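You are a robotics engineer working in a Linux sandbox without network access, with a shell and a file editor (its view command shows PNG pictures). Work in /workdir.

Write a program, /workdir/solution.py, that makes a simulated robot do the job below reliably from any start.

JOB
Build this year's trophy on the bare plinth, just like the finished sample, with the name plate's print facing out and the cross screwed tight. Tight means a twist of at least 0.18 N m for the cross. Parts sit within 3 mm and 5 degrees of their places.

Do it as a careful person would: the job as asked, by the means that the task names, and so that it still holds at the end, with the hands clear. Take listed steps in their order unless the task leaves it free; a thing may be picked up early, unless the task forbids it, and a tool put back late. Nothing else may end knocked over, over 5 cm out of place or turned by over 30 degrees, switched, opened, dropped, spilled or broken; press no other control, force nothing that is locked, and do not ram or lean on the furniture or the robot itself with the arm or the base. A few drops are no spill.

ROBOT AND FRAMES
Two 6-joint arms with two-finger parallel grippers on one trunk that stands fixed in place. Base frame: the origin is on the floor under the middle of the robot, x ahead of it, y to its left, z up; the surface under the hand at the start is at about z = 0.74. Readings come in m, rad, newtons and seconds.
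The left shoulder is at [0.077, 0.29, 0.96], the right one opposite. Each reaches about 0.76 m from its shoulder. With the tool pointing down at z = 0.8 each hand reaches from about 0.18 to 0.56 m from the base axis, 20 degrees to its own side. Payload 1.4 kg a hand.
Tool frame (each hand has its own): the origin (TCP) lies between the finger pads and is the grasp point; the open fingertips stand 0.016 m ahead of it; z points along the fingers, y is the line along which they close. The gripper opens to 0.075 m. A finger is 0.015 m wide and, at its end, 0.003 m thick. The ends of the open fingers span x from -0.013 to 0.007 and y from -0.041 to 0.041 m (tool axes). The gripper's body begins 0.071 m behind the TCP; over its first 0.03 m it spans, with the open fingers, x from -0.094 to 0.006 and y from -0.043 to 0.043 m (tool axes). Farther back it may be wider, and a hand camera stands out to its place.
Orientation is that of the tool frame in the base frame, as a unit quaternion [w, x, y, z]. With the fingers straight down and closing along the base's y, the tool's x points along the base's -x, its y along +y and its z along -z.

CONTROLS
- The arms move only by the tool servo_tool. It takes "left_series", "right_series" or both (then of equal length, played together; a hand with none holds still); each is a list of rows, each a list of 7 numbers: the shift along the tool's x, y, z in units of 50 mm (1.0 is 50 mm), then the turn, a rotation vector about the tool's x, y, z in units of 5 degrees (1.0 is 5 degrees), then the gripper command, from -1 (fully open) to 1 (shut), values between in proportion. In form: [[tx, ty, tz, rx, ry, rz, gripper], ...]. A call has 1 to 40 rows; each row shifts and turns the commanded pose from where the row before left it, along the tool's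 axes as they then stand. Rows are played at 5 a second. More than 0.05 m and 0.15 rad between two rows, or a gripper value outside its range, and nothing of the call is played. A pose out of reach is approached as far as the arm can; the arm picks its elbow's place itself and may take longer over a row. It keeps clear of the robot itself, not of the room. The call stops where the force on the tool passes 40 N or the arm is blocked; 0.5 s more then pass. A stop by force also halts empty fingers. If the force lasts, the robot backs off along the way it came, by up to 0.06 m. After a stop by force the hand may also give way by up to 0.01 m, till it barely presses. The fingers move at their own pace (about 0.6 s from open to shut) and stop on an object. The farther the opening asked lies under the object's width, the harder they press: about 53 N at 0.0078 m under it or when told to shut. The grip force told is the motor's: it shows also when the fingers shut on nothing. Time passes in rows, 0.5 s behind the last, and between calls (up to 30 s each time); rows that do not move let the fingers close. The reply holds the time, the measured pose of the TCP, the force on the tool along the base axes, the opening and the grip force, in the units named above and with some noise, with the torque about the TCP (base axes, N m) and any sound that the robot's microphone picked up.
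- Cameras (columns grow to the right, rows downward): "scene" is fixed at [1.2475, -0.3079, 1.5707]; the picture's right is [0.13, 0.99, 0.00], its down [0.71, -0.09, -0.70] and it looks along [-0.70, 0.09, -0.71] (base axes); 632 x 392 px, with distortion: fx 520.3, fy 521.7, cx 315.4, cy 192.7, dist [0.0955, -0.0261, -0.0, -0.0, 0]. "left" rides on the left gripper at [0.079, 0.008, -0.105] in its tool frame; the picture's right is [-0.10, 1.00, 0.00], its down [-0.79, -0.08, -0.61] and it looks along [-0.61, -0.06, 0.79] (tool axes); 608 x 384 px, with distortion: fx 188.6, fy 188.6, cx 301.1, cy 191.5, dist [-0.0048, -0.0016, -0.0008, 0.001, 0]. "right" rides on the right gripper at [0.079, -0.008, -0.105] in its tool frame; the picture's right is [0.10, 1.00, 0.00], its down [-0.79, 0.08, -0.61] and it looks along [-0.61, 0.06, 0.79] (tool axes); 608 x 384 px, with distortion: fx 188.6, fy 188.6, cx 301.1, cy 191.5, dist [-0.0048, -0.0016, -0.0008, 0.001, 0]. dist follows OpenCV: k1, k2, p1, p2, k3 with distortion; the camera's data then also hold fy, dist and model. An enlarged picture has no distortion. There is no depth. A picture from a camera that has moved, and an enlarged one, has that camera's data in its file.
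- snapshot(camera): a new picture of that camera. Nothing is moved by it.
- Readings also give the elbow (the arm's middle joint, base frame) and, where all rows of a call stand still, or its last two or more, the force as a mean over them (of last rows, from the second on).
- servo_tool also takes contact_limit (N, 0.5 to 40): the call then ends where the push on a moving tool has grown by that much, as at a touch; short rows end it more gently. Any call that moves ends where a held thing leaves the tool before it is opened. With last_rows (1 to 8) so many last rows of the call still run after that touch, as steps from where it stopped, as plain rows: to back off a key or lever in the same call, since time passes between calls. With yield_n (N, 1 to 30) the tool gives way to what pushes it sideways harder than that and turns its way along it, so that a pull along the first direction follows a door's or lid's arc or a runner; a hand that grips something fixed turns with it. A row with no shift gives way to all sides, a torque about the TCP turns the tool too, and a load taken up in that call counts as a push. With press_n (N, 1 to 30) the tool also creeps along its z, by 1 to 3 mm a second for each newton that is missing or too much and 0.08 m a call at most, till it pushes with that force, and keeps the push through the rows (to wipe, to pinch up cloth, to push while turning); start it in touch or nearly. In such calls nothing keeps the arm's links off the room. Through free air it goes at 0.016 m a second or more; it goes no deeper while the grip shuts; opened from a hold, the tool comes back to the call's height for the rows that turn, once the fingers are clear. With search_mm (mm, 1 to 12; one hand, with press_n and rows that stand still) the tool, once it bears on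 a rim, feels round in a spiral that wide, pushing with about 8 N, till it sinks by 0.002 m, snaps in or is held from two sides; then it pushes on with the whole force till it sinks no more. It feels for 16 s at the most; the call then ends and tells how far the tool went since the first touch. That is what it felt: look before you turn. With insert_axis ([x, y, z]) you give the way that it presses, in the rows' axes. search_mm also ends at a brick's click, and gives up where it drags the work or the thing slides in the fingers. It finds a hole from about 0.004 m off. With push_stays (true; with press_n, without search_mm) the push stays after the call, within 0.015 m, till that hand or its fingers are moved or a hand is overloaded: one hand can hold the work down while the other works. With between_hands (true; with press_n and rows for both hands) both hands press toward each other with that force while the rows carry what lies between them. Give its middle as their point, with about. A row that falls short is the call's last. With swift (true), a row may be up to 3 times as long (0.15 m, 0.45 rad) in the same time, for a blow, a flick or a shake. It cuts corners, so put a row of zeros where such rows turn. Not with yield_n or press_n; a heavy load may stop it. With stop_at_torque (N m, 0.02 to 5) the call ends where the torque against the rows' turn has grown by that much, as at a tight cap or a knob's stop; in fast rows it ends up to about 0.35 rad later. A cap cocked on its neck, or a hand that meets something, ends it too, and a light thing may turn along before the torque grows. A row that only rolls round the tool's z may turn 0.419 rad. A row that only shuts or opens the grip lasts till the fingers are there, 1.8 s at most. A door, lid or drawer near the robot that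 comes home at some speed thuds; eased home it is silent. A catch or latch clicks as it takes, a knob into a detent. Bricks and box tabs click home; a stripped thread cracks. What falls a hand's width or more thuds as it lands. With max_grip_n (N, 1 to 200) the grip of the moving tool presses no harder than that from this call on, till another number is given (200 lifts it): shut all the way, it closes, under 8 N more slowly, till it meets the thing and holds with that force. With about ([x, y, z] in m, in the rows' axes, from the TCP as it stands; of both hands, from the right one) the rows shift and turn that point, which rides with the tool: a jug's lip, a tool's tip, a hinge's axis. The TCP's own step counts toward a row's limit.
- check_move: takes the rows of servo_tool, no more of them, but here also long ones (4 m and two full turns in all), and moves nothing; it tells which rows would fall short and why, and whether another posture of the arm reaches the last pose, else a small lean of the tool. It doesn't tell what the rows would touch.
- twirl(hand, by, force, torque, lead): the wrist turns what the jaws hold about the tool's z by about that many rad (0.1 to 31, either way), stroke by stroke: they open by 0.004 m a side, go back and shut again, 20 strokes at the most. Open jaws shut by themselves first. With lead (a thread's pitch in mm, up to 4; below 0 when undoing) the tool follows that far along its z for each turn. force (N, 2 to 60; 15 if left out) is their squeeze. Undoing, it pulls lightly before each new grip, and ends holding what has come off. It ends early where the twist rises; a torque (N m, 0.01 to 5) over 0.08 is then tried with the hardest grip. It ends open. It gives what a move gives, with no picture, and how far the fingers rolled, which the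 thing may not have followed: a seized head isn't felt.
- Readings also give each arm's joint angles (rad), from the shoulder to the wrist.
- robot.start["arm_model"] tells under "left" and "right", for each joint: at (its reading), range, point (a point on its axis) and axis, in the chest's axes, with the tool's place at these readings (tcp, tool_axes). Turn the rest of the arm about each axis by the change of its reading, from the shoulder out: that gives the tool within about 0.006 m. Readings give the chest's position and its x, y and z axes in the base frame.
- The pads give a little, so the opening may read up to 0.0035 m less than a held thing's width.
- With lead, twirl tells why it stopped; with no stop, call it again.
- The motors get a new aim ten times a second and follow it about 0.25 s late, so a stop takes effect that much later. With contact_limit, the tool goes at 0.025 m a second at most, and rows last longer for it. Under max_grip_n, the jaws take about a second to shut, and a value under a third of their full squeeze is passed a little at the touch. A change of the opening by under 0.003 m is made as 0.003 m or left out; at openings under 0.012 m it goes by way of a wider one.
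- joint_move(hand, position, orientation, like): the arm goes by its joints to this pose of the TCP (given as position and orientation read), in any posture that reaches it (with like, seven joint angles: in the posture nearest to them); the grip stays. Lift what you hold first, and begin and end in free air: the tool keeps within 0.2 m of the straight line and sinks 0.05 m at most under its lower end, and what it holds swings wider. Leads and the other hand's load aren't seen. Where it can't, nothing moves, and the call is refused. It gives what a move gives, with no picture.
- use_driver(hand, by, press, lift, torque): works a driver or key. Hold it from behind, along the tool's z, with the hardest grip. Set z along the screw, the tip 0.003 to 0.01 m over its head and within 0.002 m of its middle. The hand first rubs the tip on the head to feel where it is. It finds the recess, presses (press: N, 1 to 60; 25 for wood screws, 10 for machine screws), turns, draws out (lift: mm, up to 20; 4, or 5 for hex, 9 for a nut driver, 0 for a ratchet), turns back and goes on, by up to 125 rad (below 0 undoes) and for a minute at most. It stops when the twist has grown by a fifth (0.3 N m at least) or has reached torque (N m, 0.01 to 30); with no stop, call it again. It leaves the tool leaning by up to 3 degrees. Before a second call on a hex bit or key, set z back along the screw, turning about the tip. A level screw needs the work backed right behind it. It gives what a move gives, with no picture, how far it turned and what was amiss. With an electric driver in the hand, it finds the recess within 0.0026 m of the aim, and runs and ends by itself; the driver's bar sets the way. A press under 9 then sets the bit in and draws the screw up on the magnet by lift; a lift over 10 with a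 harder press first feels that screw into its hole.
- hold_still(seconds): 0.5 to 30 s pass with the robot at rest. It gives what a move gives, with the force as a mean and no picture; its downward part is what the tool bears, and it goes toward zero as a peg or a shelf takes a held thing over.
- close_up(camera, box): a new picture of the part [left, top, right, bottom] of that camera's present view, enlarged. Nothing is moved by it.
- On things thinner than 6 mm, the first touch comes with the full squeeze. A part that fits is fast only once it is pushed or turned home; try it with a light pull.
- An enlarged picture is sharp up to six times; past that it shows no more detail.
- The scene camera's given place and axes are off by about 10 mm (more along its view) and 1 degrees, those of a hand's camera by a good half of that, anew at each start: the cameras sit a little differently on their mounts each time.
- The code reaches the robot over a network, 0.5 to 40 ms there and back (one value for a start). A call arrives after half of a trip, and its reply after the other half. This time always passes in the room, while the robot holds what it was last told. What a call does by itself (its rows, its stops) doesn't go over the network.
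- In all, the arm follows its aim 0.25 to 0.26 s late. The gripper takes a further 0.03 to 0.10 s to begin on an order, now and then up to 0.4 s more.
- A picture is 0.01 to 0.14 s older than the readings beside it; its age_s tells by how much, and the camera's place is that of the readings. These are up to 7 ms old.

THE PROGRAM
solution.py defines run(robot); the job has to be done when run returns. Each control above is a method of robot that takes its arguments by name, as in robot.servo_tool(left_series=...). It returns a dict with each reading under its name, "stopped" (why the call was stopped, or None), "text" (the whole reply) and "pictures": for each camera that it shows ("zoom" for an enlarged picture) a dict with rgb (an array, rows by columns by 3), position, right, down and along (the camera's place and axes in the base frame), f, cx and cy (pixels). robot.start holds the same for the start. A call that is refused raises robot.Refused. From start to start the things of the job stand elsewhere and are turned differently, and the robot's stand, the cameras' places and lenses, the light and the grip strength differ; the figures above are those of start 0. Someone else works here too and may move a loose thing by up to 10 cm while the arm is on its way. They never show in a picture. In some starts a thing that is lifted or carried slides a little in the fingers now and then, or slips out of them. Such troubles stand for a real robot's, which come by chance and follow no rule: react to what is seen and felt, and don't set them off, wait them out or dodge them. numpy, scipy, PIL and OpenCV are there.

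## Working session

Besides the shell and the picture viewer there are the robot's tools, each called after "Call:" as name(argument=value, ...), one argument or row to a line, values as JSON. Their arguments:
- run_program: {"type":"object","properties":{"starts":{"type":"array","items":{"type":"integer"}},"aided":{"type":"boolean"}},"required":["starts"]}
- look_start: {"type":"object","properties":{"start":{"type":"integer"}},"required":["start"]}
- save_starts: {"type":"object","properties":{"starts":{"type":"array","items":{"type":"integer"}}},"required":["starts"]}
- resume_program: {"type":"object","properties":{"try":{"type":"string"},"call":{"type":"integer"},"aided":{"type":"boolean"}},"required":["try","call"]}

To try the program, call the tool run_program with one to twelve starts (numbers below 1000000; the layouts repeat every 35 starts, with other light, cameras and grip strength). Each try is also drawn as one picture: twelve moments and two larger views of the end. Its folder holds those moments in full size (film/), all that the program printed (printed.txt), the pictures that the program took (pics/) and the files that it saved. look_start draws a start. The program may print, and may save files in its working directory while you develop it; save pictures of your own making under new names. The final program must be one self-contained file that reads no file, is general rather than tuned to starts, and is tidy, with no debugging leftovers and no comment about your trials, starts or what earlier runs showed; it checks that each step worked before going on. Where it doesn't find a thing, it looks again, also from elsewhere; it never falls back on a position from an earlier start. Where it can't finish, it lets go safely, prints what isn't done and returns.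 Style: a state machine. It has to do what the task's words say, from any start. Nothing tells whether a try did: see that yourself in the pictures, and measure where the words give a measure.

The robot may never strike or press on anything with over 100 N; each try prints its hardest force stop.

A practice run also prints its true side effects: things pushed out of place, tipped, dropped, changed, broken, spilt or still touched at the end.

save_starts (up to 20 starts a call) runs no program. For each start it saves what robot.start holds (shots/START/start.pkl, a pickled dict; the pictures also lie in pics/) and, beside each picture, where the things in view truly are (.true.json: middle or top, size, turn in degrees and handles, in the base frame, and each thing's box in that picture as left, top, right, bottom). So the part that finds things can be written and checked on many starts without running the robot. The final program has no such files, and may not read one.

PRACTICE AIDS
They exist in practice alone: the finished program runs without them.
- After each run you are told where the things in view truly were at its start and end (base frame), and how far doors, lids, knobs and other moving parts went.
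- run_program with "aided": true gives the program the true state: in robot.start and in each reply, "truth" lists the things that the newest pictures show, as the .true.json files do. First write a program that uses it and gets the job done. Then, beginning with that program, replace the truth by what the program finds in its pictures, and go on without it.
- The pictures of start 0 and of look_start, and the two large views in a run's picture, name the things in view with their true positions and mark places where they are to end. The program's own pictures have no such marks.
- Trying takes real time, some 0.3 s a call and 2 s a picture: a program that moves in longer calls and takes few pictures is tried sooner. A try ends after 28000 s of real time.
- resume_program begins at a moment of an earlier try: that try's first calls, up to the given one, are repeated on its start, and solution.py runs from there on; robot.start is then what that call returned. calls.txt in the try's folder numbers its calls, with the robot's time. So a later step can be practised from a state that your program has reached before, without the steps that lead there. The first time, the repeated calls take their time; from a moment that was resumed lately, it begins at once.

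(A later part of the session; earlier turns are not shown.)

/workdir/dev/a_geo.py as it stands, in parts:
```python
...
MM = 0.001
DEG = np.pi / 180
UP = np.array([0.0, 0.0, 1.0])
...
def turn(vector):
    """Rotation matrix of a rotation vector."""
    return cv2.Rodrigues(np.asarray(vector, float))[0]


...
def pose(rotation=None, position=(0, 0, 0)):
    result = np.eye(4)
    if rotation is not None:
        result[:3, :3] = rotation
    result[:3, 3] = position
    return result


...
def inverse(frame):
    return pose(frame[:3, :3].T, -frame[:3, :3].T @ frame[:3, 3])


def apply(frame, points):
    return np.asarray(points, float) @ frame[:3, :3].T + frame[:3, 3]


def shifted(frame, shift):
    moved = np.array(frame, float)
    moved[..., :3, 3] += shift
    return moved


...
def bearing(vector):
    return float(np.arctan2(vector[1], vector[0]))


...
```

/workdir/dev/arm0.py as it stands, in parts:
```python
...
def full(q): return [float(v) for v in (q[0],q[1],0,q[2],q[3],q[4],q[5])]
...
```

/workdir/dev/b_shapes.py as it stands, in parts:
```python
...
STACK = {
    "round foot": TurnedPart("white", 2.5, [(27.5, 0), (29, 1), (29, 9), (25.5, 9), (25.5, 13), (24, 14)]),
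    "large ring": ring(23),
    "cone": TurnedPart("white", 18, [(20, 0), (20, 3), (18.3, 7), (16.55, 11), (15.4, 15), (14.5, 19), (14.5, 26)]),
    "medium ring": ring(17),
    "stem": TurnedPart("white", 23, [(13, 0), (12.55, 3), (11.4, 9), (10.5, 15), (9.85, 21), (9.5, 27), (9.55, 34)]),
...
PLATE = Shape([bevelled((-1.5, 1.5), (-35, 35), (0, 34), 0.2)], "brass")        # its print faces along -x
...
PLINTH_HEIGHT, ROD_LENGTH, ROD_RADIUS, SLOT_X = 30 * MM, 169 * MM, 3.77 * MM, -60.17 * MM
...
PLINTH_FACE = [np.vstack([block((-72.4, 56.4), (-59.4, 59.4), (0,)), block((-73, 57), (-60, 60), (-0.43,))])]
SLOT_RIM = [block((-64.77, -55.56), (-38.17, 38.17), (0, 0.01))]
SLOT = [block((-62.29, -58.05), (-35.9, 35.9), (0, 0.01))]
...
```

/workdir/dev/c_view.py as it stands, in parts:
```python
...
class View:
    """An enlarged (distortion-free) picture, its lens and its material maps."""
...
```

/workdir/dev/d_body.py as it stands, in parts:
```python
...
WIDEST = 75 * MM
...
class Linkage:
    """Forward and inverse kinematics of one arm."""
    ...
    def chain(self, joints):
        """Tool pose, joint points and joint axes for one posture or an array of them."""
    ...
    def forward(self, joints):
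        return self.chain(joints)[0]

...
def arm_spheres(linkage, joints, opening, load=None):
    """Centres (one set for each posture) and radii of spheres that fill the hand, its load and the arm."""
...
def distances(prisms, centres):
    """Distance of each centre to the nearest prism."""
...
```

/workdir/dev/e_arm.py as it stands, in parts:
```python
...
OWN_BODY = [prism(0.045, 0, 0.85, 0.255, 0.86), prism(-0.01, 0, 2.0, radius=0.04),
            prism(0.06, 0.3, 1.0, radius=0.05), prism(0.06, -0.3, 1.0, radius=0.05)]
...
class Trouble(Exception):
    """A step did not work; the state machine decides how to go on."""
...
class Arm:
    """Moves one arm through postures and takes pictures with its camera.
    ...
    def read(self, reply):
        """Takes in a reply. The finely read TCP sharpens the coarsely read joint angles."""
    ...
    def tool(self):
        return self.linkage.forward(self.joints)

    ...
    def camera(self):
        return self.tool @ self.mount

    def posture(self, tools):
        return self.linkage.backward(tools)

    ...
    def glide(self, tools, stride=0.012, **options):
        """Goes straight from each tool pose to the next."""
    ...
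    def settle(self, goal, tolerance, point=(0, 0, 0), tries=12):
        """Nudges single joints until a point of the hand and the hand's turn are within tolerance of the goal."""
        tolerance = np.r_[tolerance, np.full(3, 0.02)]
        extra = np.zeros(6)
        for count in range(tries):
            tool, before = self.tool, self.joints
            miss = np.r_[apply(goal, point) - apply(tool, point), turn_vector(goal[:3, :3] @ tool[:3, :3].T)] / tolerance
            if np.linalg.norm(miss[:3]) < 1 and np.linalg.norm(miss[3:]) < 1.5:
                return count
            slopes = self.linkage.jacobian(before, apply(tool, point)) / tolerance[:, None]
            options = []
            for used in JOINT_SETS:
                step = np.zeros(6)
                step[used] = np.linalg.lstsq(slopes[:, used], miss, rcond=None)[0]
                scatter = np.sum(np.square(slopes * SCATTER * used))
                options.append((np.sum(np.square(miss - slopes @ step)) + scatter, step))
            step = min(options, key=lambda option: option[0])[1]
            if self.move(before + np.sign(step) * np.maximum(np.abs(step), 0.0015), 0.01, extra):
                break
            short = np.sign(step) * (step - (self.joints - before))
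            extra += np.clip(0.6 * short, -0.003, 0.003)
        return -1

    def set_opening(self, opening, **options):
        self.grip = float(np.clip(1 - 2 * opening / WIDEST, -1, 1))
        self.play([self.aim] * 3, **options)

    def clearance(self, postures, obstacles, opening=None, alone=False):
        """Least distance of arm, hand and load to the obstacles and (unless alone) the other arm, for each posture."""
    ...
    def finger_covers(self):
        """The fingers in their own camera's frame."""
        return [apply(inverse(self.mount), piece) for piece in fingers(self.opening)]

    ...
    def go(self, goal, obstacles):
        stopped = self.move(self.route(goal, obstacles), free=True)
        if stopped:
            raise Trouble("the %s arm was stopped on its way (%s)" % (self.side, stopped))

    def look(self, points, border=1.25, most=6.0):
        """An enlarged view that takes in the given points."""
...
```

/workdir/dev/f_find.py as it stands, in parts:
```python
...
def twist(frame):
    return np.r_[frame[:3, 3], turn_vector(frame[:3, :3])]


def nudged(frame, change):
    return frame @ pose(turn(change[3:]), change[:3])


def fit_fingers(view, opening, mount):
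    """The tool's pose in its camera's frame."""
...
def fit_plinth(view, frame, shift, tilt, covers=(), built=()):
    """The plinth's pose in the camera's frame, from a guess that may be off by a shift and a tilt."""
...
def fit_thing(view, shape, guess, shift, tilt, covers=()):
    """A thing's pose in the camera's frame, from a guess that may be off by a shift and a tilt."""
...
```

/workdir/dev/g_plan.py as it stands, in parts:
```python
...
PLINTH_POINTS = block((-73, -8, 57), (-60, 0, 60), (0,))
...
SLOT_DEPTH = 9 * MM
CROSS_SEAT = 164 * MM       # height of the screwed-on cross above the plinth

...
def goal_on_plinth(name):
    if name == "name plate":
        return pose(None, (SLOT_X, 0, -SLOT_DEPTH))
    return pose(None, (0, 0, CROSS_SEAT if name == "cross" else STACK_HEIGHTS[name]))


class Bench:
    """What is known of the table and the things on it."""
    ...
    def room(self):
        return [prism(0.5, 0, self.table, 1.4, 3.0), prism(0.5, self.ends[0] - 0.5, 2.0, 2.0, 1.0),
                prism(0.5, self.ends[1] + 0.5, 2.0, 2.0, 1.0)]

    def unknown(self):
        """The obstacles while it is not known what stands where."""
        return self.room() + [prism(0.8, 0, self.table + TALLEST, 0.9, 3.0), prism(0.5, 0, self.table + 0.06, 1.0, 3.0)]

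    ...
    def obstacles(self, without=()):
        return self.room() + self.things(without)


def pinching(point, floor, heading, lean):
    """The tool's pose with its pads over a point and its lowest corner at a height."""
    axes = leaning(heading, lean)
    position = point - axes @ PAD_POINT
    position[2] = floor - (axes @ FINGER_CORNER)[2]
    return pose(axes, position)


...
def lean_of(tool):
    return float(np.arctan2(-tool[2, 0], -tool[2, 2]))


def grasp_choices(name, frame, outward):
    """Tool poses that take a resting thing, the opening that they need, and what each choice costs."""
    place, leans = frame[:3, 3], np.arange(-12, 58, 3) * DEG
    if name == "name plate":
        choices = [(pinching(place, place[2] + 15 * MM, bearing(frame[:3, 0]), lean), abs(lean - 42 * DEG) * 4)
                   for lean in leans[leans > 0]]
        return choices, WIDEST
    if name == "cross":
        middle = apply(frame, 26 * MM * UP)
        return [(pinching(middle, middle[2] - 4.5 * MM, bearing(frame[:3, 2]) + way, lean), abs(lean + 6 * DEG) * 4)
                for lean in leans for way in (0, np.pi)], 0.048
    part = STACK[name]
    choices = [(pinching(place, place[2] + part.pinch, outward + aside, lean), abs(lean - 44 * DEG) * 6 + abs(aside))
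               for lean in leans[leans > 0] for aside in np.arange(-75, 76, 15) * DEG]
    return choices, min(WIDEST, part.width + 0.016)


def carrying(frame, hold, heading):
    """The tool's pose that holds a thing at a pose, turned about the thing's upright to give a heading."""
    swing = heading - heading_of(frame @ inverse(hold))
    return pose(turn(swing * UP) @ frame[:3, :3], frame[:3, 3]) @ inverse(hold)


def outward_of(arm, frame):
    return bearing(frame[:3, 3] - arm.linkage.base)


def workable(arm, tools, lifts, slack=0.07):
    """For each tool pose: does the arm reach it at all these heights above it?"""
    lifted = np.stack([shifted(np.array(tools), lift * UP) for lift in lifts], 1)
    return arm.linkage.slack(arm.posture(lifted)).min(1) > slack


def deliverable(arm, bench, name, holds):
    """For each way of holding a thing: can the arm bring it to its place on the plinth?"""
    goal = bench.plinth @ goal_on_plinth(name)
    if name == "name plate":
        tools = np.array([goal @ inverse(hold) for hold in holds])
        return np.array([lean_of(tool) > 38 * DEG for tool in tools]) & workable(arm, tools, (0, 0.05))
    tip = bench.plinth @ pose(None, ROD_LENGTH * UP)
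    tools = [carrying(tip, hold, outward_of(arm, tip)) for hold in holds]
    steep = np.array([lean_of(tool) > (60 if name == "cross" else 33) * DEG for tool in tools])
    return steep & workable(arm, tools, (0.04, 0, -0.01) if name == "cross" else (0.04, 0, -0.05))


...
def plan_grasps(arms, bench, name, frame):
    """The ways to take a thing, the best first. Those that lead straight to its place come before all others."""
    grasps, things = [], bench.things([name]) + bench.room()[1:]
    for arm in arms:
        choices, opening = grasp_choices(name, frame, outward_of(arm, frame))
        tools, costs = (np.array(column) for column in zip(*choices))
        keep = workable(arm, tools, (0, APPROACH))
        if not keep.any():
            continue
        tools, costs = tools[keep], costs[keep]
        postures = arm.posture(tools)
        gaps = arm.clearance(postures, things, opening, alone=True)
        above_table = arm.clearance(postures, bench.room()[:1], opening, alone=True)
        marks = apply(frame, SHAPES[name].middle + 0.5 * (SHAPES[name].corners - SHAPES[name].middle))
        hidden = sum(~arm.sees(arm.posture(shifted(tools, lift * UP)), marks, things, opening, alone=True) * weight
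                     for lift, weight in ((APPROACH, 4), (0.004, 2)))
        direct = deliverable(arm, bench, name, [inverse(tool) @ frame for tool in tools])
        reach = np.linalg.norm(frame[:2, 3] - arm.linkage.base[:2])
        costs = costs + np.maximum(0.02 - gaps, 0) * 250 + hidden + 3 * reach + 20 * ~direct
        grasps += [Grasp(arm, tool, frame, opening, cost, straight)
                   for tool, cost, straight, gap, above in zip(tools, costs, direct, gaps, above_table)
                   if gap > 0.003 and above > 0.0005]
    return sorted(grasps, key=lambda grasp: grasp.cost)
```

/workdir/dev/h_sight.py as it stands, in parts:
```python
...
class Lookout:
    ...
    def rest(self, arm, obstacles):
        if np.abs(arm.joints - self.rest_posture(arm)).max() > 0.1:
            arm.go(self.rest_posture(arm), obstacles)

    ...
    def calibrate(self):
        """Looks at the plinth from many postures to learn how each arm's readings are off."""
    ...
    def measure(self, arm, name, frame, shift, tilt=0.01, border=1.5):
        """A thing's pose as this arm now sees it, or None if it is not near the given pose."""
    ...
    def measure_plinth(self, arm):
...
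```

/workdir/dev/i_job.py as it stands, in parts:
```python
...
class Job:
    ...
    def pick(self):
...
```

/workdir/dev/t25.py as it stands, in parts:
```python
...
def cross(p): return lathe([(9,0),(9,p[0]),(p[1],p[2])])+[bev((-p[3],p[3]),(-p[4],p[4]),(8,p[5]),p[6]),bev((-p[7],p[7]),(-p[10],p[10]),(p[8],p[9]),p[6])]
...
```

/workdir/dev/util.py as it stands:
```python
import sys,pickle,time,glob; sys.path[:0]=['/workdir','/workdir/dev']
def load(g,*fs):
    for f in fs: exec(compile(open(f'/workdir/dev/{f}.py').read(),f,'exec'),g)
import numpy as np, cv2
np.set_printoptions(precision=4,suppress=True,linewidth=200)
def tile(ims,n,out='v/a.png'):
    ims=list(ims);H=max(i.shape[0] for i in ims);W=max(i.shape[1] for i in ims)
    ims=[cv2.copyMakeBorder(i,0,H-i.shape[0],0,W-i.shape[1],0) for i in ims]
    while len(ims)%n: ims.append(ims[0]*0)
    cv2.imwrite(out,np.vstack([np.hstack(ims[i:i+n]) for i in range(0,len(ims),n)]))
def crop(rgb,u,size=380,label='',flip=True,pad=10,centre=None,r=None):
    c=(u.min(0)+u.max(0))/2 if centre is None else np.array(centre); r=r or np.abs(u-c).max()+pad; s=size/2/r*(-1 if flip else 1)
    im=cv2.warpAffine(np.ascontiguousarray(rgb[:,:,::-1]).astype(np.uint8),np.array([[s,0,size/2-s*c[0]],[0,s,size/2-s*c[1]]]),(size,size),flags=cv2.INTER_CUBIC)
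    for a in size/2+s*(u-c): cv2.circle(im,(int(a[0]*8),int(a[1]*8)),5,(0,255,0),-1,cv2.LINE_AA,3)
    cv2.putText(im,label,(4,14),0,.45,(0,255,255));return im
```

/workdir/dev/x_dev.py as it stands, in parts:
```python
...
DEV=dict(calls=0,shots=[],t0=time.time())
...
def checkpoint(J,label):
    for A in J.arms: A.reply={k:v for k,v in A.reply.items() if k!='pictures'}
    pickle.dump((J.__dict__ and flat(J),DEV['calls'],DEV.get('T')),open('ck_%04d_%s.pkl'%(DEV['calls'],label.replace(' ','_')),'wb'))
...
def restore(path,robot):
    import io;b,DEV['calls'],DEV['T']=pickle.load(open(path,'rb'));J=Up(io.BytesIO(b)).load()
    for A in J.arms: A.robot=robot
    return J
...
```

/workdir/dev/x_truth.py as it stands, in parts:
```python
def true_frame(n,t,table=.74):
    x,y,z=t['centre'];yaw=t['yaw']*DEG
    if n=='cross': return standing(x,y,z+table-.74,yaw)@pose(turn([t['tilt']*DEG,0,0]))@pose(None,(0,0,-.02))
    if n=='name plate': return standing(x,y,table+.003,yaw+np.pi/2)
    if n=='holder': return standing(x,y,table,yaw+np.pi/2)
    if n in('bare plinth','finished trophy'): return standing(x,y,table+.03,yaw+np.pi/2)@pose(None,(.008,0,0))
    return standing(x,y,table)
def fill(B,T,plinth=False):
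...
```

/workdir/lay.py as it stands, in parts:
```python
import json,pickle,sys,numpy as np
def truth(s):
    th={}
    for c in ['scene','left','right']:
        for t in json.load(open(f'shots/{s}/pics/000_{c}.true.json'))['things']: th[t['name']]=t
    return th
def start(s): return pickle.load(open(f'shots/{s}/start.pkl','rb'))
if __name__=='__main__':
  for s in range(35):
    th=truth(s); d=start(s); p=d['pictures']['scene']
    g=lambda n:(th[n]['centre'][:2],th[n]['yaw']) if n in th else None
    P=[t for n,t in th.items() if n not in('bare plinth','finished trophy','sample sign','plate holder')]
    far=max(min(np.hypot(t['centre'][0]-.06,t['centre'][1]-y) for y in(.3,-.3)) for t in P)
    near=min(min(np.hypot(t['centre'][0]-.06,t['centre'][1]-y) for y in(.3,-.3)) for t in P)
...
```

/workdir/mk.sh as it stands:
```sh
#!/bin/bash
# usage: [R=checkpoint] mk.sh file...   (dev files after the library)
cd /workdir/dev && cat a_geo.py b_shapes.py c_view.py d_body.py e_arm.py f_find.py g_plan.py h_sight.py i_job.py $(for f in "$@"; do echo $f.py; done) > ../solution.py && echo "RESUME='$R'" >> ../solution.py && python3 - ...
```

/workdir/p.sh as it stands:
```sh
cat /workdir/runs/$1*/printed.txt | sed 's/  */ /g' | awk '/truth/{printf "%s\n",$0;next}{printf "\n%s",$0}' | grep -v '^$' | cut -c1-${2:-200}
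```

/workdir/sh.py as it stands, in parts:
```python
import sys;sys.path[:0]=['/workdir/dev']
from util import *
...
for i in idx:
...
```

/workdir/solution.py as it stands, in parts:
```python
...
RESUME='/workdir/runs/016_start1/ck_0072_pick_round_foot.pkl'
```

```bash
cd /workdir && ls runs | tail -12 && ls runs/031*/ runs/031*/film && sh p.sh 031 220 | head -40
```

```text
020_start1
021_start1
022_start1
023_start1
024_start1
025_start1
026_start1
027_start1
028_start1
029_start1
030_start1
031_start1
runs/031_start1/:
calls.txt
ck_0091_plate.pkl
film
film.png
pics
printed.txt
shots.pkl
solution.py

runs/031_start1/film:
00_0s.png
01_18s.png
02_30s.png
03_48s.png
04_63s.png
05_79s.png
06_92s.png
07_113s.png
08_120s.png
09_139s.png
10_155s.png
11_174s.png
dict_keys(['round foot', 'large ring', 'cone', 'medium ring', 'stem', 'small ring', 'collar', 'neck', 'crown', 'name plate', 'cross', 'holder']) truth [([0.534, -0.293, 0.76], -98.0, 0), ([0.37, -0.01, 0.84], -90.0, 0), 
74[-1] pick name plate right 39.00 -8.00 6.94
77[0] measure name plate 1.00 [-2.78 -5.26 -0.88 3.81 -0.13 -3.9 ]
80[1] measure name plate 0.91 [ 1.37 0.05 -1.02 -4.93 -41.31 -1.53]
86[1] settle 3 [0.52 0.02 0.46]
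87[1] closed 69.60 26.20
90[2] measure name plate 1.00 [ -0.26 0.01 0.68 -1.1 -42.22 -9.01] truth [([0.53, -0.293, 0.799], -98.0, 1), ([0.533, -0.293, 0.746], -98.0, 0)]
91[2] clear [ 0.02 -0. -0.02]
94[3] see 0.98 [ 0.21 -0.11 -0.08 -0.84 -1.83 -7.74] 1.00 [ 0.3 1.13 1.14 2.43 13.17 -2.97] rel [ -1.74 -1.47 32.29 -11.11 -3.86 -5.93]
97[4] see 0.97 [-0.12 0.06 0.04 -1.19 -2.17 -2.97] 0.99 [-0.22 0.48 2.14 -1.43 -1.29 -0.73] rel [ -5.8 -6.95 24.54 -43.26 18.07 -3.93]
123[4] settle -1
124[5] see 0.94 [ 0.04 0.05 -0. 0.69 -2.74 5.63] 0.38 [ 2.01 6.6 4.89 18.32 -12.2 3.3 ] rel [-15.88 -26.57 47.09 -96.73 44.35 -1.48]
Traceback (most recent call last):
 File "solution.py", line 1399, in run
 try: main(robot)
 ~~~~^^^^^^^
 File "solution.py", line 1426, in main
 A.glide([t]);note('settle',A.settle(t,(.0003,.0003,.0007),J.hold[:3,3]));see(P,.002)
 ~~~^^^^^^^^
 File "solution.py", line 1420, in see
 assert pf.support>.5
 ^^^^^^^^^^^^^
AssertionError
real time 156
```

View /workdir/start0/pics/000_scene.png

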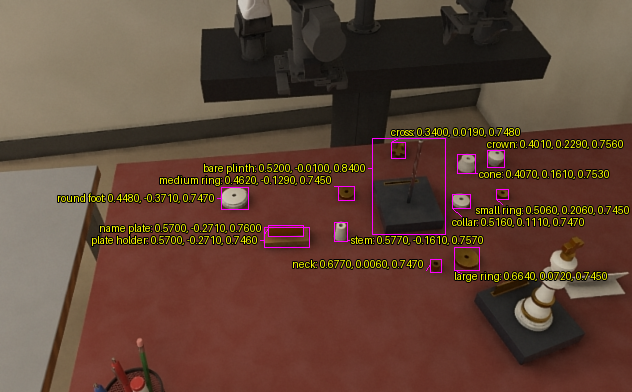

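```bash
cd /workdir && python3 -c "
import cv2,numpy as np
ims=[cv2.imread('runs/031_start1/film/'+f) for f in ['09_139s.png','10_155s.png','11_174s.png']]
print([i.shape for i in ims])
cv2.imwrite('v/a.png',np.hstack(ims))
"; cat runs/031_start1/calls.txt | tail -40 | cut -c1-150
```

```text
[(400, 640, 3), (400, 640, 3), (400, 640, 3)]
85 126.5 s servo_tool
86 127.2 s servo_tool
87 128.5 s servo_tool
88 130.7 s servo_tool
89 131.4 s servo_tool
90 131.4 s close_up
91 131.4 s snapshot
92 136.4 s servo_tool
93 137.1 s joint_move
94 137.1 s close_up
95 138.2 s servo_tool
96 138.9 s servo_tool
97 138.9 s close_up
98 140.0 s servo_tool
99 140.8 s servo_tool
100 141.9 s servo_tool
101 142.7 s servo_tool
102 144.8 s servo_tool
103 145.5 s servo_tool
104 146.6 s servo_tool
105 147.3 s servo_tool
106 149.5 s servo_tool
107 150.2 s servo_tool
108 152.3 s servo_tool
109 153.0 s servo_tool
110 155.2 s servo_tool
111 155.9 s servo_tool
112 158.0 s servo_tool
113 158.7 s servo_tool
114 160.8 s servo_tool
115 161.6 s servo_tool
116 163.9 s servo_tool
117 164.6 s servo_tool
118 166.9 s servo_tool
119 167.7 s servo_tool
120 170.0 s servo_tool
121 170.7 s servo_tool
122 173.1 s servo_tool
123 173.8 s servo_tool
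124 173.8 s close_up
```

View /workdir/v/a.png

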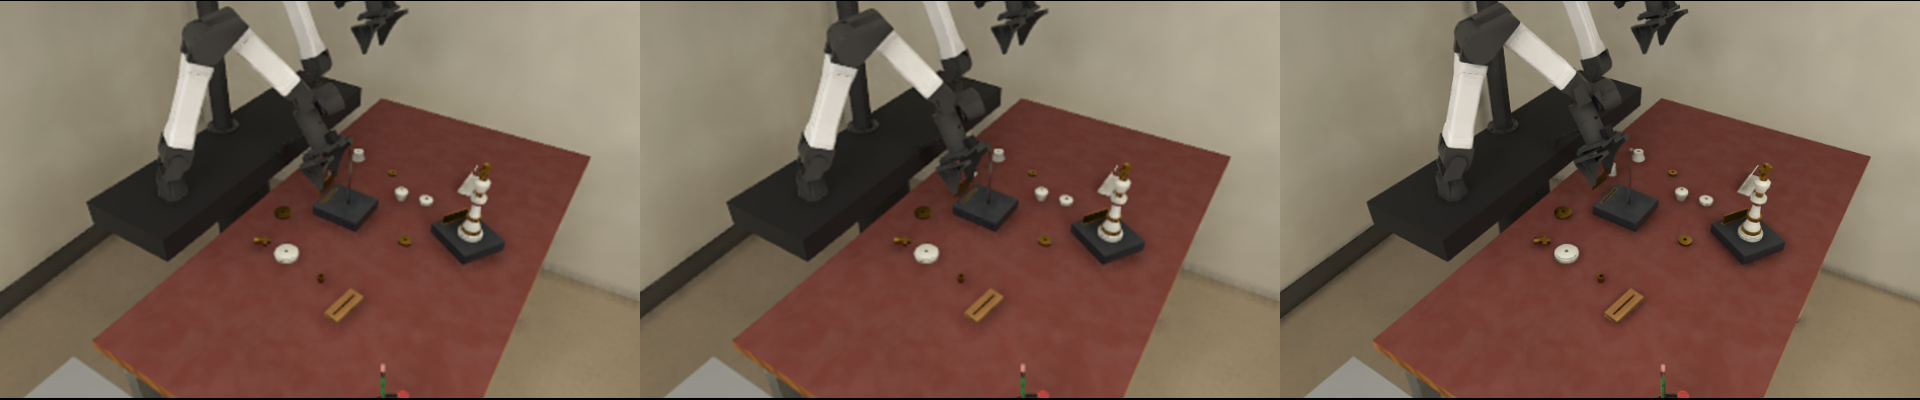

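```bash
cd /workdir && cat > dev/t30.py <<'E'
from util import *
import lay
def note(*a,**k): pass
load(globals(),'a_geo','b_shapes','c_view','d_body','e_arm','f_find','g_plan','x_truth')
class R: pass
for s in range(35):
    T=lay.truth(s)
    if 'bare plinth' not in T: continue
    r=R();r.start=lay.start(s);arms=[Arm(r,x) for x in('left','right')];B=Bench();fill(B,T,True)
    F=B.loose['name plate'];G=B.plinth@goal_on_plinth('name plate');out=[]
    things=B.things(['name plate'])+B.room()[1:]
    if s==1:
        A=arms[1];t=G@inverse(F)@pinching(F[:3,3],F[2,3]+.015,bearing(F[:3,0]),39*DEG);c,rad=arm_spheres(A.linkage,A.posture(t),.07)
        for o in B.obstacles()+OWN_BODY[:2]:
            g=(distances([o],c)-rad)[0]
            if g.min()<.02: print('   near',o,g.min(),c[0,g.argmin()],g.argmin(),len(g))
    for A in arms:
      for kind,way,op,w,fl in(('end',0,.075,.07,.018),('f+',np.pi/2,.02,.003,.018),('f-',-np.pi/2,.02,.003,.018)):
        leans=np.arange(-30,61,3)*DEG
        tools=np.array([pinching(F[:3,3],F[2,3]+fl,bearing(F[:3,0])+way,l) for l in leans]);goals=G@inverse(F)@tools
        ok=workable(A,tools,(0,.045))&workable(A,goals,(0,.04))
        if not ok.any(): continue
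        g=np.minimum(A.clearance(A.posture(tools[ok]),things+B.room(),op,alone=True),np.minimum(*[A.clearance(A.posture(shifted(goals[ok],l*UP)),things+B.room(),w,alone=True) for l in(0,.03)]))
        good=leans[ok][g>.005]/DEG
        if len(good): out.append('%s %s %.0f..%.0f'%(A.side[0],kind,good.min(),good.max()))
    print(s,'pl %.2f %.2f  np %+.2f %+.2f %4.0f'%(*B.plinth[:2,3],*(F[:2,3]-B.plinth[:2,3]),bearing(F[:3,0])/DEG),' | '.join(out))
E
python3 dev/t30.py
```

```text
0 pl 0.53 -0.01  np +0.04 -0.26   -3 r end 27..57 | r f+ 6..54
   near [ 0.37   -0.01    0.77    0.06    0.065   1.5708  0.    ] 0.006835929234569773 [0.3177 0.027  0.7788] 16 64
   near [0.045  0.     0.85   0.1275 0.43   0.     0.    ] -0.023171569868865233 [ 0.1663 -0.017   0.8338] 53 64
1 pl 0.38 -0.01  np +0.16 -0.28   -8 r f+ -18..57
2 pl 0.48 -0.11  np +0.03 -0.20  -17 r end 27..51 | r f+ -18..57 | r f- -18..-12
3 pl 0.43 -0.11  np +0.06 -0.33   -3 r end 27..57 | r f+ -18..9 | r f- -18..-12
4 pl 0.43 0.09  np +0.11 -0.33   22 r end 27..57 | r f+ 6..18
5 pl 0.48 -0.01  np +0.19 -0.21  -25 r end 36..48 | r f+ 51..57
6 pl 0.43 -0.06  np +0.03 -0.31   24 r end 27..57 | r f+ -18..-12
7 pl 0.53 -0.01  np +0.17 -0.26   16 r end 39..57
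8 pl 0.43 0.04  np +0.19 -0.26   21 r end 27..57
10 pl 0.48 0.09  np -0.02 -0.36    9 r end 27..57 | r f+ 15..42
11 pl 0.43 -0.01  np +0.20 -0.17  -35 r end 30..51 | r f+ 39..57
12 pl 0.48 0.09  np -0.04 -0.32   10 l f- 45..54 | r end 27..57 | r f+ 15..48
13 pl 0.43 -0.11  np +0.06 -0.33   19 r end 27..57 | r f- -12..-12
14 pl 0.38 -0.06  np -0.03 -0.20  -28 r f+ -18..54
15 pl 0.38 0.04  np +0.14 -0.27   26 l f- 54..54 | r f+ -12..18
16 pl 0.43 0.09  np -0.03 -0.34  -29 l end 45..57 | r end 27..57 | r f+ 6..57
17 pl 0.38 -0.01  np -0.03 -0.28    0 l f- 48..57 | r f+ -18..45
18 pl 0.53 -0.11  np +0.02 -0.36   32 r end 27..57
19 pl 0.43 -0.11  np +0.10 -0.21  -12 r end 27..54 | r f+ -18..57 | r f- -18..-12
20 pl 0.48 0.04  np +0.07 -0.32    6 r end 27..57 | r f+ 3..39
21 pl 0.43 -0.11  np +0.19 -0.31   23 r end 27..51
22 pl 0.48 -0.01  np -0.03 -0.18   34 l f- 39..57 | r end 27..54 | r f+ -6..12
23 pl 0.48 -0.06  np +0.06 -0.19    2 r end 27..57 | r f+ -18..57 | r f- -18..-15
24 pl 0.43 -0.01  np +0.09 -0.29   20 r end 27..57 | r f+ -15..15
25 pl 0.43 0.04  np +0.03 -0.36   -5 r end 27..57 | r f+ -6..54
26 pl 0.43 -0.11  np +0.10 -0.28  -19 r end 27..54 | r f+ -18..57 | r f- -18..-12
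27 pl 0.43 -0.06  np +0.05 -0.36  -23 r end 27..57 | r f+ -18..57
28 pl 0.43 -0.06  np +0.11 -0.17   16 r end 27..57 | r f+ -18..12
29 pl 0.53 -0.06  np +0.17 -0.29   20 r end 42..57
30 pl 0.43 0.04  np +0.17 -0.27   -1 r end 27..57
32 pl 0.48 -0.01  np +0.10 -0.33    5 r end 27..57 | r f+ -6..9
33 pl 0.48 0.09  np +0.03 -0.20   11 l end 45..57 | l f- 39..48 | r end 27..57 | r f+ 15..57
34 pl 0.43 -0.11  np -0.02 -0.33   10 r end 27..57 | r f+ -18..-6 | r f- -18..-12
```

```bash
cd /workdir && python3 - <<'E'
import re
p='dev/g_plan.py';s=open(p).read()
a=s.index('def grasp_choices');b=s.index('def carrying')
s=s[:a]+'''def grasp_choices(name, frame, outward):
    """Families of tool poses that take a resting thing: the opening that they need, and each pose with its cost."""
    place, leans = frame[:3, 3], np.arange(-12, 58, 3) * DEG
    if name == "name plate":
        ahead = bearing(frame[:3, 0])
        by_ends = [(pinching(place, place[2] + floor * MM, ahead, lean), abs(lean - 39 * DEG) * 4 + floor / 5 - 2)
                   for lean in leans[leans > 0] for floor in (18, 27)]
        by_faces = [(pinching(place, place[2] + 20 * MM, ahead + way, lean), abs(lean - 24 * DEG) * 2)
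                    for lean in leans for way in (-np.pi / 2, np.pi / 2)]
        return [(WIDEST, by_ends), (0.022, by_faces)]
    if name == "cross":
        middle = apply(frame, 26 * MM * UP)
        return [(0.048, [(pinching(middle, middle[2] - 4.5 * MM, bearing(frame[:3, 2]) + way, lean), abs(lean + 6 * DEG) * 4)
                         for lean in leans for way in (0, np.pi)])]
    part = STACK[name]
    choices = [(pinching(place, place[2] + part.pinch, outward + aside, lean), abs(lean - 44 * DEG) * 6 + abs(aside))
               for lean in leans[leans > 0] for aside in np.arange(-75, 76, 15) * DEG]
    return [(min(WIDEST, part.width + 0.016), choices)]


'''+s[b:]
s=s.replace('''def deliverable(arm, bench, name, holds):''','''def deliverable(arm, bench, name, holds, opening):''')
s=s.replace('''        return np.array([lean_of(tool) > 38 * DEG for tool in tools]) & workable(arm, tools, (0, 0.05))
''','''        good = workable(arm, tools, (0, 0.05))
        for lift in (0, 0.03):
            if good.any():
                good[good] = arm.clearance(arm.posture(shifted(tools[good], lift * UP)), bench.obstacles([name]),
                                           opening, alone=True) > 0.006
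        return good
''')
s=s.replace('''    for arm in arms:
        choices, opening = grasp_choices(name, frame, outward_of(arm, frame))
''','''    for arm, (opening, choices) in ((arm, family) for arm in arms
                                    for family in grasp_choices(name, frame, outward_of(arm, frame))):
''')
s=s.replace('[inverse(tool) @ frame for tool in tools])','[inverse(tool) @ frame for tool in tools], opening)')
s=s.replace('CROSS_SEAT = 164','CROSS_SEAT = 162')
open(p,'w').write(s)
p='dev/e_arm.py';s=open(p).read()
s=s.replace('''        extra = np.zeros(6)
        for count in range(tries):''','''        extra, least = np.zeros(6), np.inf
        for count in range(tries):''')
s=s.replace('''                return count
''','''                return count
            least = min(least, np.linalg.norm(miss[:3] * tolerance[:3]))
            if np.linalg.norm(miss[:3] * tolerance[:3]) > least + 0.006:
                raise Trouble("the %s hand is held back by something" % self.side)
''')
open(p,'w').write(s)
E
cat > dev/e17.py <<'E'
def tr(robot,n='name plate'):
    r=robot.snapshot(camera='scene');T={t['name']:t for t in r['truth']}
    print('      truth',[(t['centre'],t['yaw'],t['tilt']) for t in (T.get(n),T.get('bare plinth'),T.get('plate holder')) if t])
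    return T
def main(robot):
    print('clock',time.time()%10000)
    if RESUME: J=restore(RESUME,robot);B=J.bench
    else:
        J=Job(robot);J.lookout.calibrate();B=J.bench
        for A in J.arms: J.lookout.rest(A,B.unknown());robot.snapshot(camera=A.side)
        fill(B,DEV['T']);checkpoint(J,'calibrated')
    J.name='name plate';tr(robot)
    if ENDS(B): 
        old=globals()['grasp_choices'];globals()['grasp_choices']=lambda *a: old(*a)[:1]
    J.pick();tr(robot);A=J.arm;A.load=None
    checkpoint(J,'plate')
    goal=lambda P,lift: shifted(P@goal_on_plinth('name plate'),(SLOT_DEPTH+lift)*UP)@inverse(J.hold)
    P=B.plinth
    note('clear',A.clearance(A.posture(np.array([goal(P,l) for l in(.04,.02,0)])),B.obstacles()))
    A.go(A.posture(goal(P,.035)),B.obstacles())
    def see(P,shift):
        view=A.look(np.vstack([apply(P,PLINTH_POINTS),apply(A.tool@J.hold,PLATE.corners)]),1.1);into=inverse(A.camera)
        fit=fit_thing(view,PLATE,into@A.tool@J.hold,.002,.02,A.finger_covers())
        pf=fit_plinth(view,into@P,shift,.015,A.finger_covers()+[apply(fit.frame,PLATE.points)],B.built)
        note('see',fit.support,twist(inverse(into@A.tool@J.hold)@fit.frame)/MM,pf.support,'rel',twist(inverse(pf.frame@pose(None,(SLOT_X,0,0)))@fit.frame)/MM,fit=(PLATE.pieces,fit.frame),f2=(PLINTH_FACE,pf.frame),f3=(SLOT_RIM,pf.frame),f4=(SLOT,pf.frame))
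        assert pf.support>.5
        return A.camera@pf.frame,inverse(A.tool)@A.camera@fit.frame
    P,J.hold=see(P,.008)
    A.glide([goal(P,.008)]);P,_=see(P,.003)
    for k,(dx,dy) in enumerate(((0,0),(1.7,0),(-1.7,0),(0,2.2),(0,0))):
        t=shifted(goal(P,.003),(dx*MM,dy*MM,0))
        A.glide([t]);note('settle',A.settle(t,(.0004,.0004,.001),J.hold[:3,3]));see(P,.002)
        A.glide([shifted(t,-.009*UP)],.002)
        note('down',dx,dy,twist(inverse(P@pose(None,(SLOT_X,0,0)))@A.tool@J.hold)/MM,A.force);tr(robot);see(P,.002)
        if k<4: A.glide([goal(P,.007)],.003,free=True);P,J.hold=see(P,.002)
    A.glide([shifted(t,-.012*UP)],.002);note('down',twist(inverse(P@pose(None,(SLOT_X,0,0)))@A.tool@J.hold)/MM,A.force);tr(robot)
    A.set_opening(min(WIDEST,A.opening+.016));tr(robot);A.glide([shifted(A.tool,.03*UP)]);tr(robot)
    P=A.camera@J.lookout.measure_plinth(A)
    J.lookout.measure(A,'name plate',P@goal_on_plinth('name plate'),.003,.05)
    print('clock',time.time()%10000)
def ENDS(B): return B.plinth[0,3]>.45
E
./mk.sh x_truth x_dev e17
```

```text
(no output)
```

Call:
run_program(
  starts=[0,1],
  aided=true,
)

```text
start 0: the program ran to its end; ended at 103 s after 63 calls; force stops 0; side effects: none; picture: runs/032_start0/film.png
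truly, at the start (base frame, m): round foot middle [0.448, -0.371, 0.747], turned 161.0 degrees; large ring middle [0.664, 0.072, 0.745], turned 93.0 degrees; cone middle [0.407, 0.161, 0.753], turned 31.0 degrees; medium ring middle [0.462, -0.129, 0.745], turned 49.0 degrees; stem middle [0.577, -0.161, 0.757], turned 103.0 degrees; small ring middle [0.506, 0.206, 0.745], turned 122.0 degrees; collar middle [0.516, 0.111, 0.747], turned -33.0 degrees; neck middle [0.677, 0.006, 0.747], turned 152.0 degrees; crown middle [0.401, 0.229, 0.756], turned -101.0 degrees; name plate middle [0.57, -0.271, 0.76], turned -93.0 degrees; cross middle [0.34, 0.019, 0.748], turned 64.0 degrees; plate holder middle [0.57, -0.271, 0.746], turned -93.0 degrees; bare plinth middle [0.52, -0.01, 0.84], turned -90.0 degrees
truly, at the end (base frame, m): round foot middle [0.448, -0.371, 0.747], turned 161.0 degrees; large ring middle [0.664, 0.072, 0.745], turned 93.0 degrees; cone middle [0.407, 0.161, 0.753], turned 31.0 degrees; medium ring middle [0.462, -0.129, 0.745], turned 49.0 degrees; stem middle [0.577, -0.161, 0.757], turned 103.0 degrees; small ring middle [0.506, 0.206, 0.745], turned 122.0 degrees; collar middle [0.516, 0.111, 0.747], turned -33.0 degrees; neck middle [0.677, 0.006, 0.747], turned 152.0 degrees; crown middle [0.401, 0.229, 0.756], turned -101.0 degrees; name plate middle [0.57, -0.271, 0.76], turned -93.0 degrees; cross middle [0.34, 0.019, 0.748], turned 64.0 degrees; bare plinth middle [0.52, -0.01, 0.84], turned -90.0 degrees; plate holder middle [0.57, -0.271, 0.746], turned -93.0 degrees
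clock 6377.439527511597
7[0] fingers 0.99 0.25 [ 4.04 -0.42 -5.16  7.18  1.89 -5.76]
10[1] fingers 0.97 0.26 [-5.71 -3.63 -0.7   0.54 -3.68  2.87]
14[3] first [0.46 0.03 0.76] None
15[4] first [0.71 0.16 0.76] None
19[6] first [ 0.51 -0.02  0.76] 0.96
24[7] left 0.96 [ 10.48   6.15  -6.49  67.79  20.12 -59.2 ]
27[8] left 0.96 [ -3.18   1.95  -4.8   25.77 -25.7    9.24]
30[9] left 1.00 [-5.44  4.31 -5.43 16.49 18.45  8.17]
33[10] left 1.00 [ 5.25 -0.07  2.91 -6.27 -7.3   6.36]
36[11] left 0.98 [ 2.87 -0.05 -1.2  -4.64  0.03 -3.33]
39[12] left 1.00 [ 1.06  1.57 -3.43  7.86  5.61  1.97]
42[13] left 0.99 [-1.53  1.7  -2.42  0.77 11.59 -6.38]
45[14] left 0.11 [ -0.97 -16.16  12.59 -22.16 -23.13 -30.71]
48[15] left 1.00 [  2.34  -3.55  -2.88 -13.51  -4.01  -2.23]
51[16] left 0.99 [-0.04 -2.29 -1.27  0.15 11.43  0.7 ]
54[17] left 0.99 [-6.13  1.62 -1.38  7.68 14.77 -2.65]
57[18] left 0.99 [ -0.01   0.67   5.25 -11.8    4.36   8.2 ]
60[19] left 0.99 [ 0.5   2.48 -1.52  3.62 -5.58 -5.89]
63[20] left 0.99 [ 1.68  0.45 -0.43 -2.12  2.18 -0.15]
Traceback (most recent call last):
  File "solution.py", line 1410, in run
    try: main(robot)
         ~~~~^^^^^^^
  File "solution.py", line 1421, in main
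    J=Job(robot);J.lookout.calibrate();B=J.bench
                 ~~~~~~~~~~~~~~~~~~~^^
  File "solution.py", line 1194, in calibrate
    raise Trouble("the sightings of the plinth disagree")
<run_path>.Trouble: the sightings of the plinth disagree
real time 122

start 1: the program ran to its end; ended at 118 s after 77 calls; force stops 0; side effects: none; picture: runs/032_start1/film.png
truly, at the start (base frame, m): round foot middle [0.336, -0.229, 0.747], turned 10.0 degrees; large ring middle [0.239, -0.11, 0.745], turned -56.0 degrees; cone middle [0.274, 0.227, 0.753], turned 137.0 degrees; medium ring middle [0.553, -0.033, 0.745], turned 83.0 degrees; stem middle [0.251, 0.115, 0.757], turned 72.0 degrees; small ring middle [0.399, 0.208, 0.745], turned -176.0 degrees; collar middle [0.532, 0.142, 0.747], turned 3.0 degrees; neck middle [0.449, -0.253, 0.747], turned -14.0 degrees; crown middle [0.468, 0.121, 0.756], turned 98.0 degrees; name plate middle [0.534, -0.293, 0.76], turned -98.0 degrees; cross middle [0.262, -0.228, 0.748], turned 128.0 degrees; bare plinth middle [0.37, -0.01, 0.84], turned -90.0 degrees; plate holder middle [0.534, -0.293, 0.746], turned -98.0 degrees; sample sign middle [0.603, 0.28, 0.76], turned -90.0 degrees; finished trophy middle [0.676, 0.052, 0.857], turned -122.0 degrees
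truly, at the end (base frame, m): round foot middle [0.336, -0.229, 0.747], turned 10.0 degrees; large ring middle [0.239, -0.11, 0.745], turned -56.0 degrees; cone middle [0.274, 0.227, 0.753], turned 137.0 degrees; medium ring middle [0.553, -0.033, 0.745], turned 83.0 degrees; stem middle [0.251, 0.115, 0.757], turned 72.0 degrees; small ring middle [0.399, 0.208, 0.745], turned -176.0 degrees; collar middle [0.532, 0.142, 0.747], turned 3.0 degrees; neck middle [0.449, -0.253, 0.747], turned -14.0 degrees; crown middle [0.468, 0.121, 0.756], turned 98.0 degrees; name plate middle [0.534, -0.293, 0.76], turned -98.0 degrees; cross middle [0.262, -0.228, 0.748], turned 128.0 degrees; plate holder middle [0.534, -0.293, 0.746], turned -98.0 degrees; pencil middle [0.723, -0.494, 0.829], turned -29.0 degrees; marker pen middle [0.753, -0.493, 0.811], turned 17.0 degrees; pen middle [0.726, -0.525, 0.815], turned 29.0 degrees; pen pot middle [0.75, -0.51, 0.789], turned -90.0 degrees
clock 6369.991647720337
7[0] fingers 0.97 0.31 [ 0.2   2.16 -1.42 -2.1   0.43  6.19]
10[1] fingers 0.91 0.39 [ 1.48 -0.06  0.29  3.5   1.81  1.99]
14[3] first [ 0.11 -0.21  0.76] None
15[4] first [0.35 0.01 0.76] 0.99
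18[5] left 1.00 [-2.83  3.88 -5.79 16.21  8.23 -4.08]
21[6] left 0.99 [-3.47 -0.19  2.64 -8.36  8.96 -4.85]
24[7] left 0.99 [ 3.72 -2.8  -0.24 -8.7  -7.82  4.58]
27[8] left 1.00 [-1.99 -1.7   0.55 -6.65  1.47  0.69]
30[9] left 1.00 [ -1.92  -4.08  -0.34 -12.97  12.57  -2.13]
33[10] left 0.99 [ 1.05 -2.35 -0.06 -3.83  3.66 -3.61]
36[11] left 0.98 [-1.32  0.31 -0.95  0.25 13.07  0.74]
39[12] left 0.98 [ 1.07 -0.33  1.35 -7.63  5.97  2.48]
44[13] right 0.99 [ -3.85   7.63   3.48   7.18 -29.55  33.58]
47[14] right 0.99 [ 0.24  1.85  1.65  3.59 13.62 -0.89]
50[15] right 1.00 [-1.81 -1.33 -0.96  0.54 11.53  0.81]
53[16] right 1.00 [-0.74  0.32 -0.52 -0.37  1.61 -0.55]
56[17] right 0.96 [ 1.59 -1.18 -1.06  0.92 -8.   -3.38]
59[18] right 0.99 [-3.62  5.45  0.01 19.99 12.28  2.99]
62[19] right 1.00 [-1.41 -0.64  0.63 -0.34 12.66  1.41]
65[20] right 1.00 [-1.12  2.98 -0.21  9.71  8.31  1.31]
68[21] right 0.99 [-1.39  1.89 -2.13  0.95  9.6   4.68]
68[21] cal [  4.18   8.61   0.72 -21.16   0.27 -34.62  -0.16   0.01   0.24  -0.72  10.71  -0.68  -8.92   9.9    6.91  -5.86  20.38  34.99  -0.19  -0.05   0.18  -1.51   5.15  -1.56 381.57 -12.17 765.55  -5.94] [ 4.29  3.77  5.65  5.48  3.58  6.91  5.06  4.48  4.25  2.48  4.41  2.75  2.81  4.66 12.41  4.49  6.97  5.2 ]
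      truth [([0.534, -0.293, 0.76], -98.0, 0), ([0.37, -0.01, 0.84], -90.0, 0), ([0.534, -0.293, 0.746], -98.0, 0)]
74[21] pick name plate right 15.00 82.00 3.89
77[22] measure name plate 0.00 [-0. -0.  0.  0.  0.  0.]
Traceback (most recent call last):
  File "solution.py", line 1410, in run
    try: main(robot)
         ~~~~^^^^^^^
  File "solution.py", line 1427, in main
    J.pick();tr(robot);A=J.arm;A.load=None
    ~~~~~~^^
  File "solution.py", line 1259, in pick
    raise Trouble("the %s is not where it was" % name)
<run_path>.Trouble: the name plate is not where it was
real time 146
```

```bash
cd /workdir && S=1 N=2 python3 sh.py runs/032_start1 22 3 && ls runs/*/shots.pkl | xargs du -m | tr '\n' ' '; ls dev; grep -l "left 0.9" runs/*/printed.txt
```

```text
19	runs/007_start1/shots.pkl 71	runs/008_start12/shots.pkl 69	runs/008_start15/shots.pkl 71	runs/008_start3/shots.pkl 63	runs/009_start1/shots.pkl 73	runs/015_start27/shots.pkl 21	runs/015_start4/shots.pkl 74	runs/015_start9/shots.pkl 17	runs/016_start1/shots.pkl 15	runs/017_start1/shots.pkl 15	runs/018_start1/shots.pkl 5	runs/019_start1/shots.pkl 8	runs/020_start1/shots.pkl 2	runs/021_start1/shots.pkl 1	runs/022_start1/shots.pkl 1	runs/023_start1/shots.pkl 4	runs/024_start1/shots.pkl 5	runs/025_start1/shots.pkl 1	runs/026_start1/shots.pkl 1	runs/027_start1/shots.pkl 1	runs/028_start1/shots.pkl 1	runs/029_start1/shots.pkl 8	runs/030_start1/shots.pkl 2	runs/031_start1/shots.pkl 6	runs/032_start0/shots.pkl 8	runs/032_start1/shots.pkl a_geo.py
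arm0.py
b_shapes.py
ba.py
c_view.py
d_body.py
e1.py
e10.py
e11.py
e12.py
e13.py
e14.py
e15.py
e16.py
e17.py
e2.py
e3.py
e4.py
e5.py
e6.py
e7.py
e8.py
e9.py
e_arm.py
f_find.py
g_plan.py
h_sight.py
i_job.py
kin0.py
old_job.py
t1.py
t10.py
t11.py
t12.py
t13.py
t14.py
t15.py
t16.py
t17.py
t18.py
t19.py
t2.py
t20.py
t21.py
t22.py
t23.py
t24.py
t25.py
t26.py
t27.py
t28.py
t29.py
t3.py
t30.py
t4.py
t5.py
t6.py
t7.py
t8.py
t9.py
util.py
x_common.py
x_dev.py
x_truth.py
runs/015_start27/printed.txt
runs/015_start4/printed.txt
runs/015_start9/printed.txt
runs/016_start1/printed.txt
runs/017_start1/printed.txt
runs/018_start1/printed.txt
runs/019_start1/printed.txt
runs/032_start0/printed.txt
runs/032_start1/printed.txt
```

View /workdir/v/a.png

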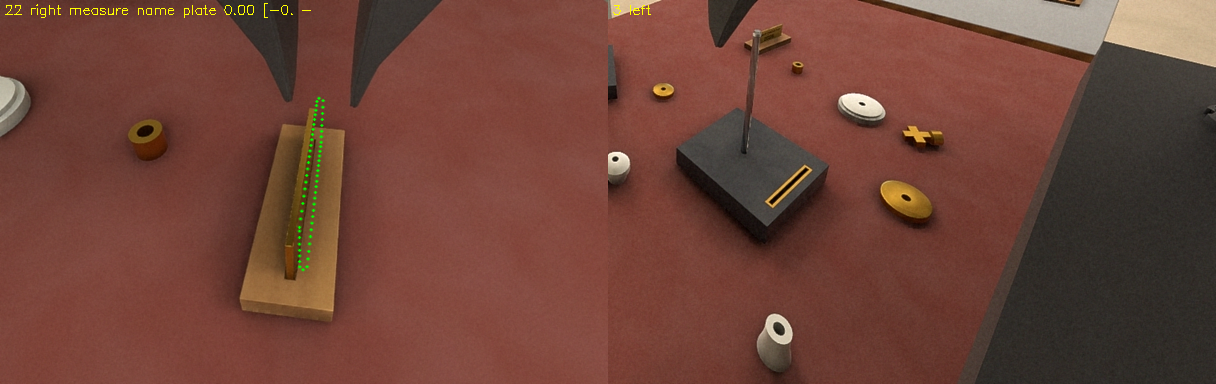

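```bash
cd /workdir && cat > dev/t31.py <<'E'
from util import *
import lay
def note(*a,**k): pass
load(globals(),'a_geo','b_shapes','c_view','d_body','e_arm','f_find','g_plan','x_truth')
class R: pass
D={}
for run in ['015_start27','015_start4','015_start9','016_start1','032_start0','032_start1']:
    s=int(run.split('start')[1]);T=lay.truth(s);P=true_frame('bare plinth',T['bare plinth'])
    S=pickle.load(open('runs/%s/shots.pkl'%run,'rb'));r=R();r.start=lay.start(s);arms={x:Arm(r,x) for x in('left','right')}
    d=dict(hands={},sight=[],P=P,link={x:arms[x].linkage.__dict__ for x in arms},mount0={x:arms[x].mount for x in arms})
    for i,h in enumerate(S[:26]):
        v=View(dict(h['pic'],rgb=cv2.imdecode(h['jpg'],1)),h['camera'],h['colour'])
        if h['side'] not in d['hands']:
            f=fit_fingers(v,h['w'],h['mount']);d['hands'][h['side']]=f.frame,f.covariance;continue
        if h['notes'] or v.focal<250: continue
        f=fit_plinth(v,inverse(h['camera'])@P,.02,.06)
        if f.support>.9: d['sight'].append((h['side'],h['links'],f.frame,f.covariance))
    print(run,len(d['sight']));D[run]=d
pickle.dump(D,open('v/cal.pkl','wb'))
E
python3 dev/t31.py
cat > dev/t32.py <<'E'
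from util import *
def note(*a,**k): pass
load(globals(),'a_geo','b_shapes','c_view','d_body','e_arm','f_find','g_plan','x_truth')
D=pickle.load(open('v/cal.pkl','rb'))
def link(d): L=Linkage.__new__(Linkage);L.__dict__=d;return L
def grav(L,q):
    tool,p,ax=L.chain(q);W=[(10.3,p[2],2),(13.7,p[3],3),(5.4,apply(tool,(-.03,0,-.1)),6)]
    return np.array([sum(ax[j]@np.cross(x-p[j],-w*UP) for w,x,k in W if k>j) for j in range(6)])
def solve(d,on,show=False):
    Ls={s:link(x) for s,x in d['link'].items()};sides=['left','right']
    # per arm: off6, mount6, flex6, gain6, base6 ; shared: plinth 6
    pri=np.r_[[.02,.02,.02,.04,.04,.04],[.001]*3+[.01]*3,np.array([0,.003,.005,.02,.02,.02])*('flex' in on),np.full(6,.02)*('gain' in on),np.array([.002]*3+[.01]*3)*('base' in on)]
    G=[grav(Ls[s],q) for s,q,_,_ in d['sight']];q0=np.mean([q for _,q,_,_ in d['sight']],0)
    W=[np.linalg.inv(np.linalg.cholesky(c+np.diag([.0004**2]*3+[.003**2]*3))) for _,_,_,c in d['sight']]
    def res(x,raw=False):
        V={s:(x[30*k:30*k+30]*pri).reshape(5,6) for k,s in enumerate(sides)};P=nudged(d['P'],x[60:]*np.r_[.02,.02,.005,[.01*('tilt' in on)]*2,.05]);rows=[]
        for (s,q,F,c),g,w in zip(d['sight'],G,W):
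            v=V[s];L=Ls[s];base=pose(None,L.base)@pose(turn(v[4,3:]),v[4,:3])@pose(None,-L.base)
            e=twist(inverse(F)@nudged(d['hands'][s][0],v[1])@inverse(base@L.forward(q+v[0]+v[2]*g+v[3]*(q-q0)))@P)
            rows.append(e if raw else w@e)
        return np.array(rows) if raw else np.r_[x,np.concatenate(rows)]
    x=least_squares(res,np.zeros(66),loss='soft_l1').x;e=res(x,True)
    return np.sqrt((e**2).mean(0))/MM,(x[:60].reshape(2,30)*pri).reshape(2,5,6)/MM,x[60:]*np.r_[.02,.02,.005,.01,.01,.05]/MM,e/MM
for on in [(),('tilt',),('flex',),('gain',),('base',),('flex','gain'),('flex','gain','base')]:
    print(on)
    for k,d in D.items():
        r,v,p,e=solve(d,on);print('  ',k,np.round(r,1),'P',np.round(p,1),*(['\n       flex',np.round(v[:,2],1).ravel()] if on==('flex',) else ['\n       gain',np.round(v[:,3],1).ravel()] if on==('gain',) else []))
E
time python3 dev/t32.py
```

```text
()Traceback (most recent call last):
  File "/workdir/dev/t31.py", line 12, in <module>
    v=View(dict(h['pic'],rgb=cv2.imdecode(h['jpg'],1)),h['camera'],h['colour'])
                ~^^^^^^^
TypeError: list indices must be integers or slices, not str
Traceback (most recent call last):
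  File "/workdir/dev/t32.py", line 26, in <module>
    for k,d in D.items():
               ^^^^^^^
AttributeError: 'list' object has no attribute 'items'

real	0m0.704s
user	0m0.802s
sys	0m0.080s
```

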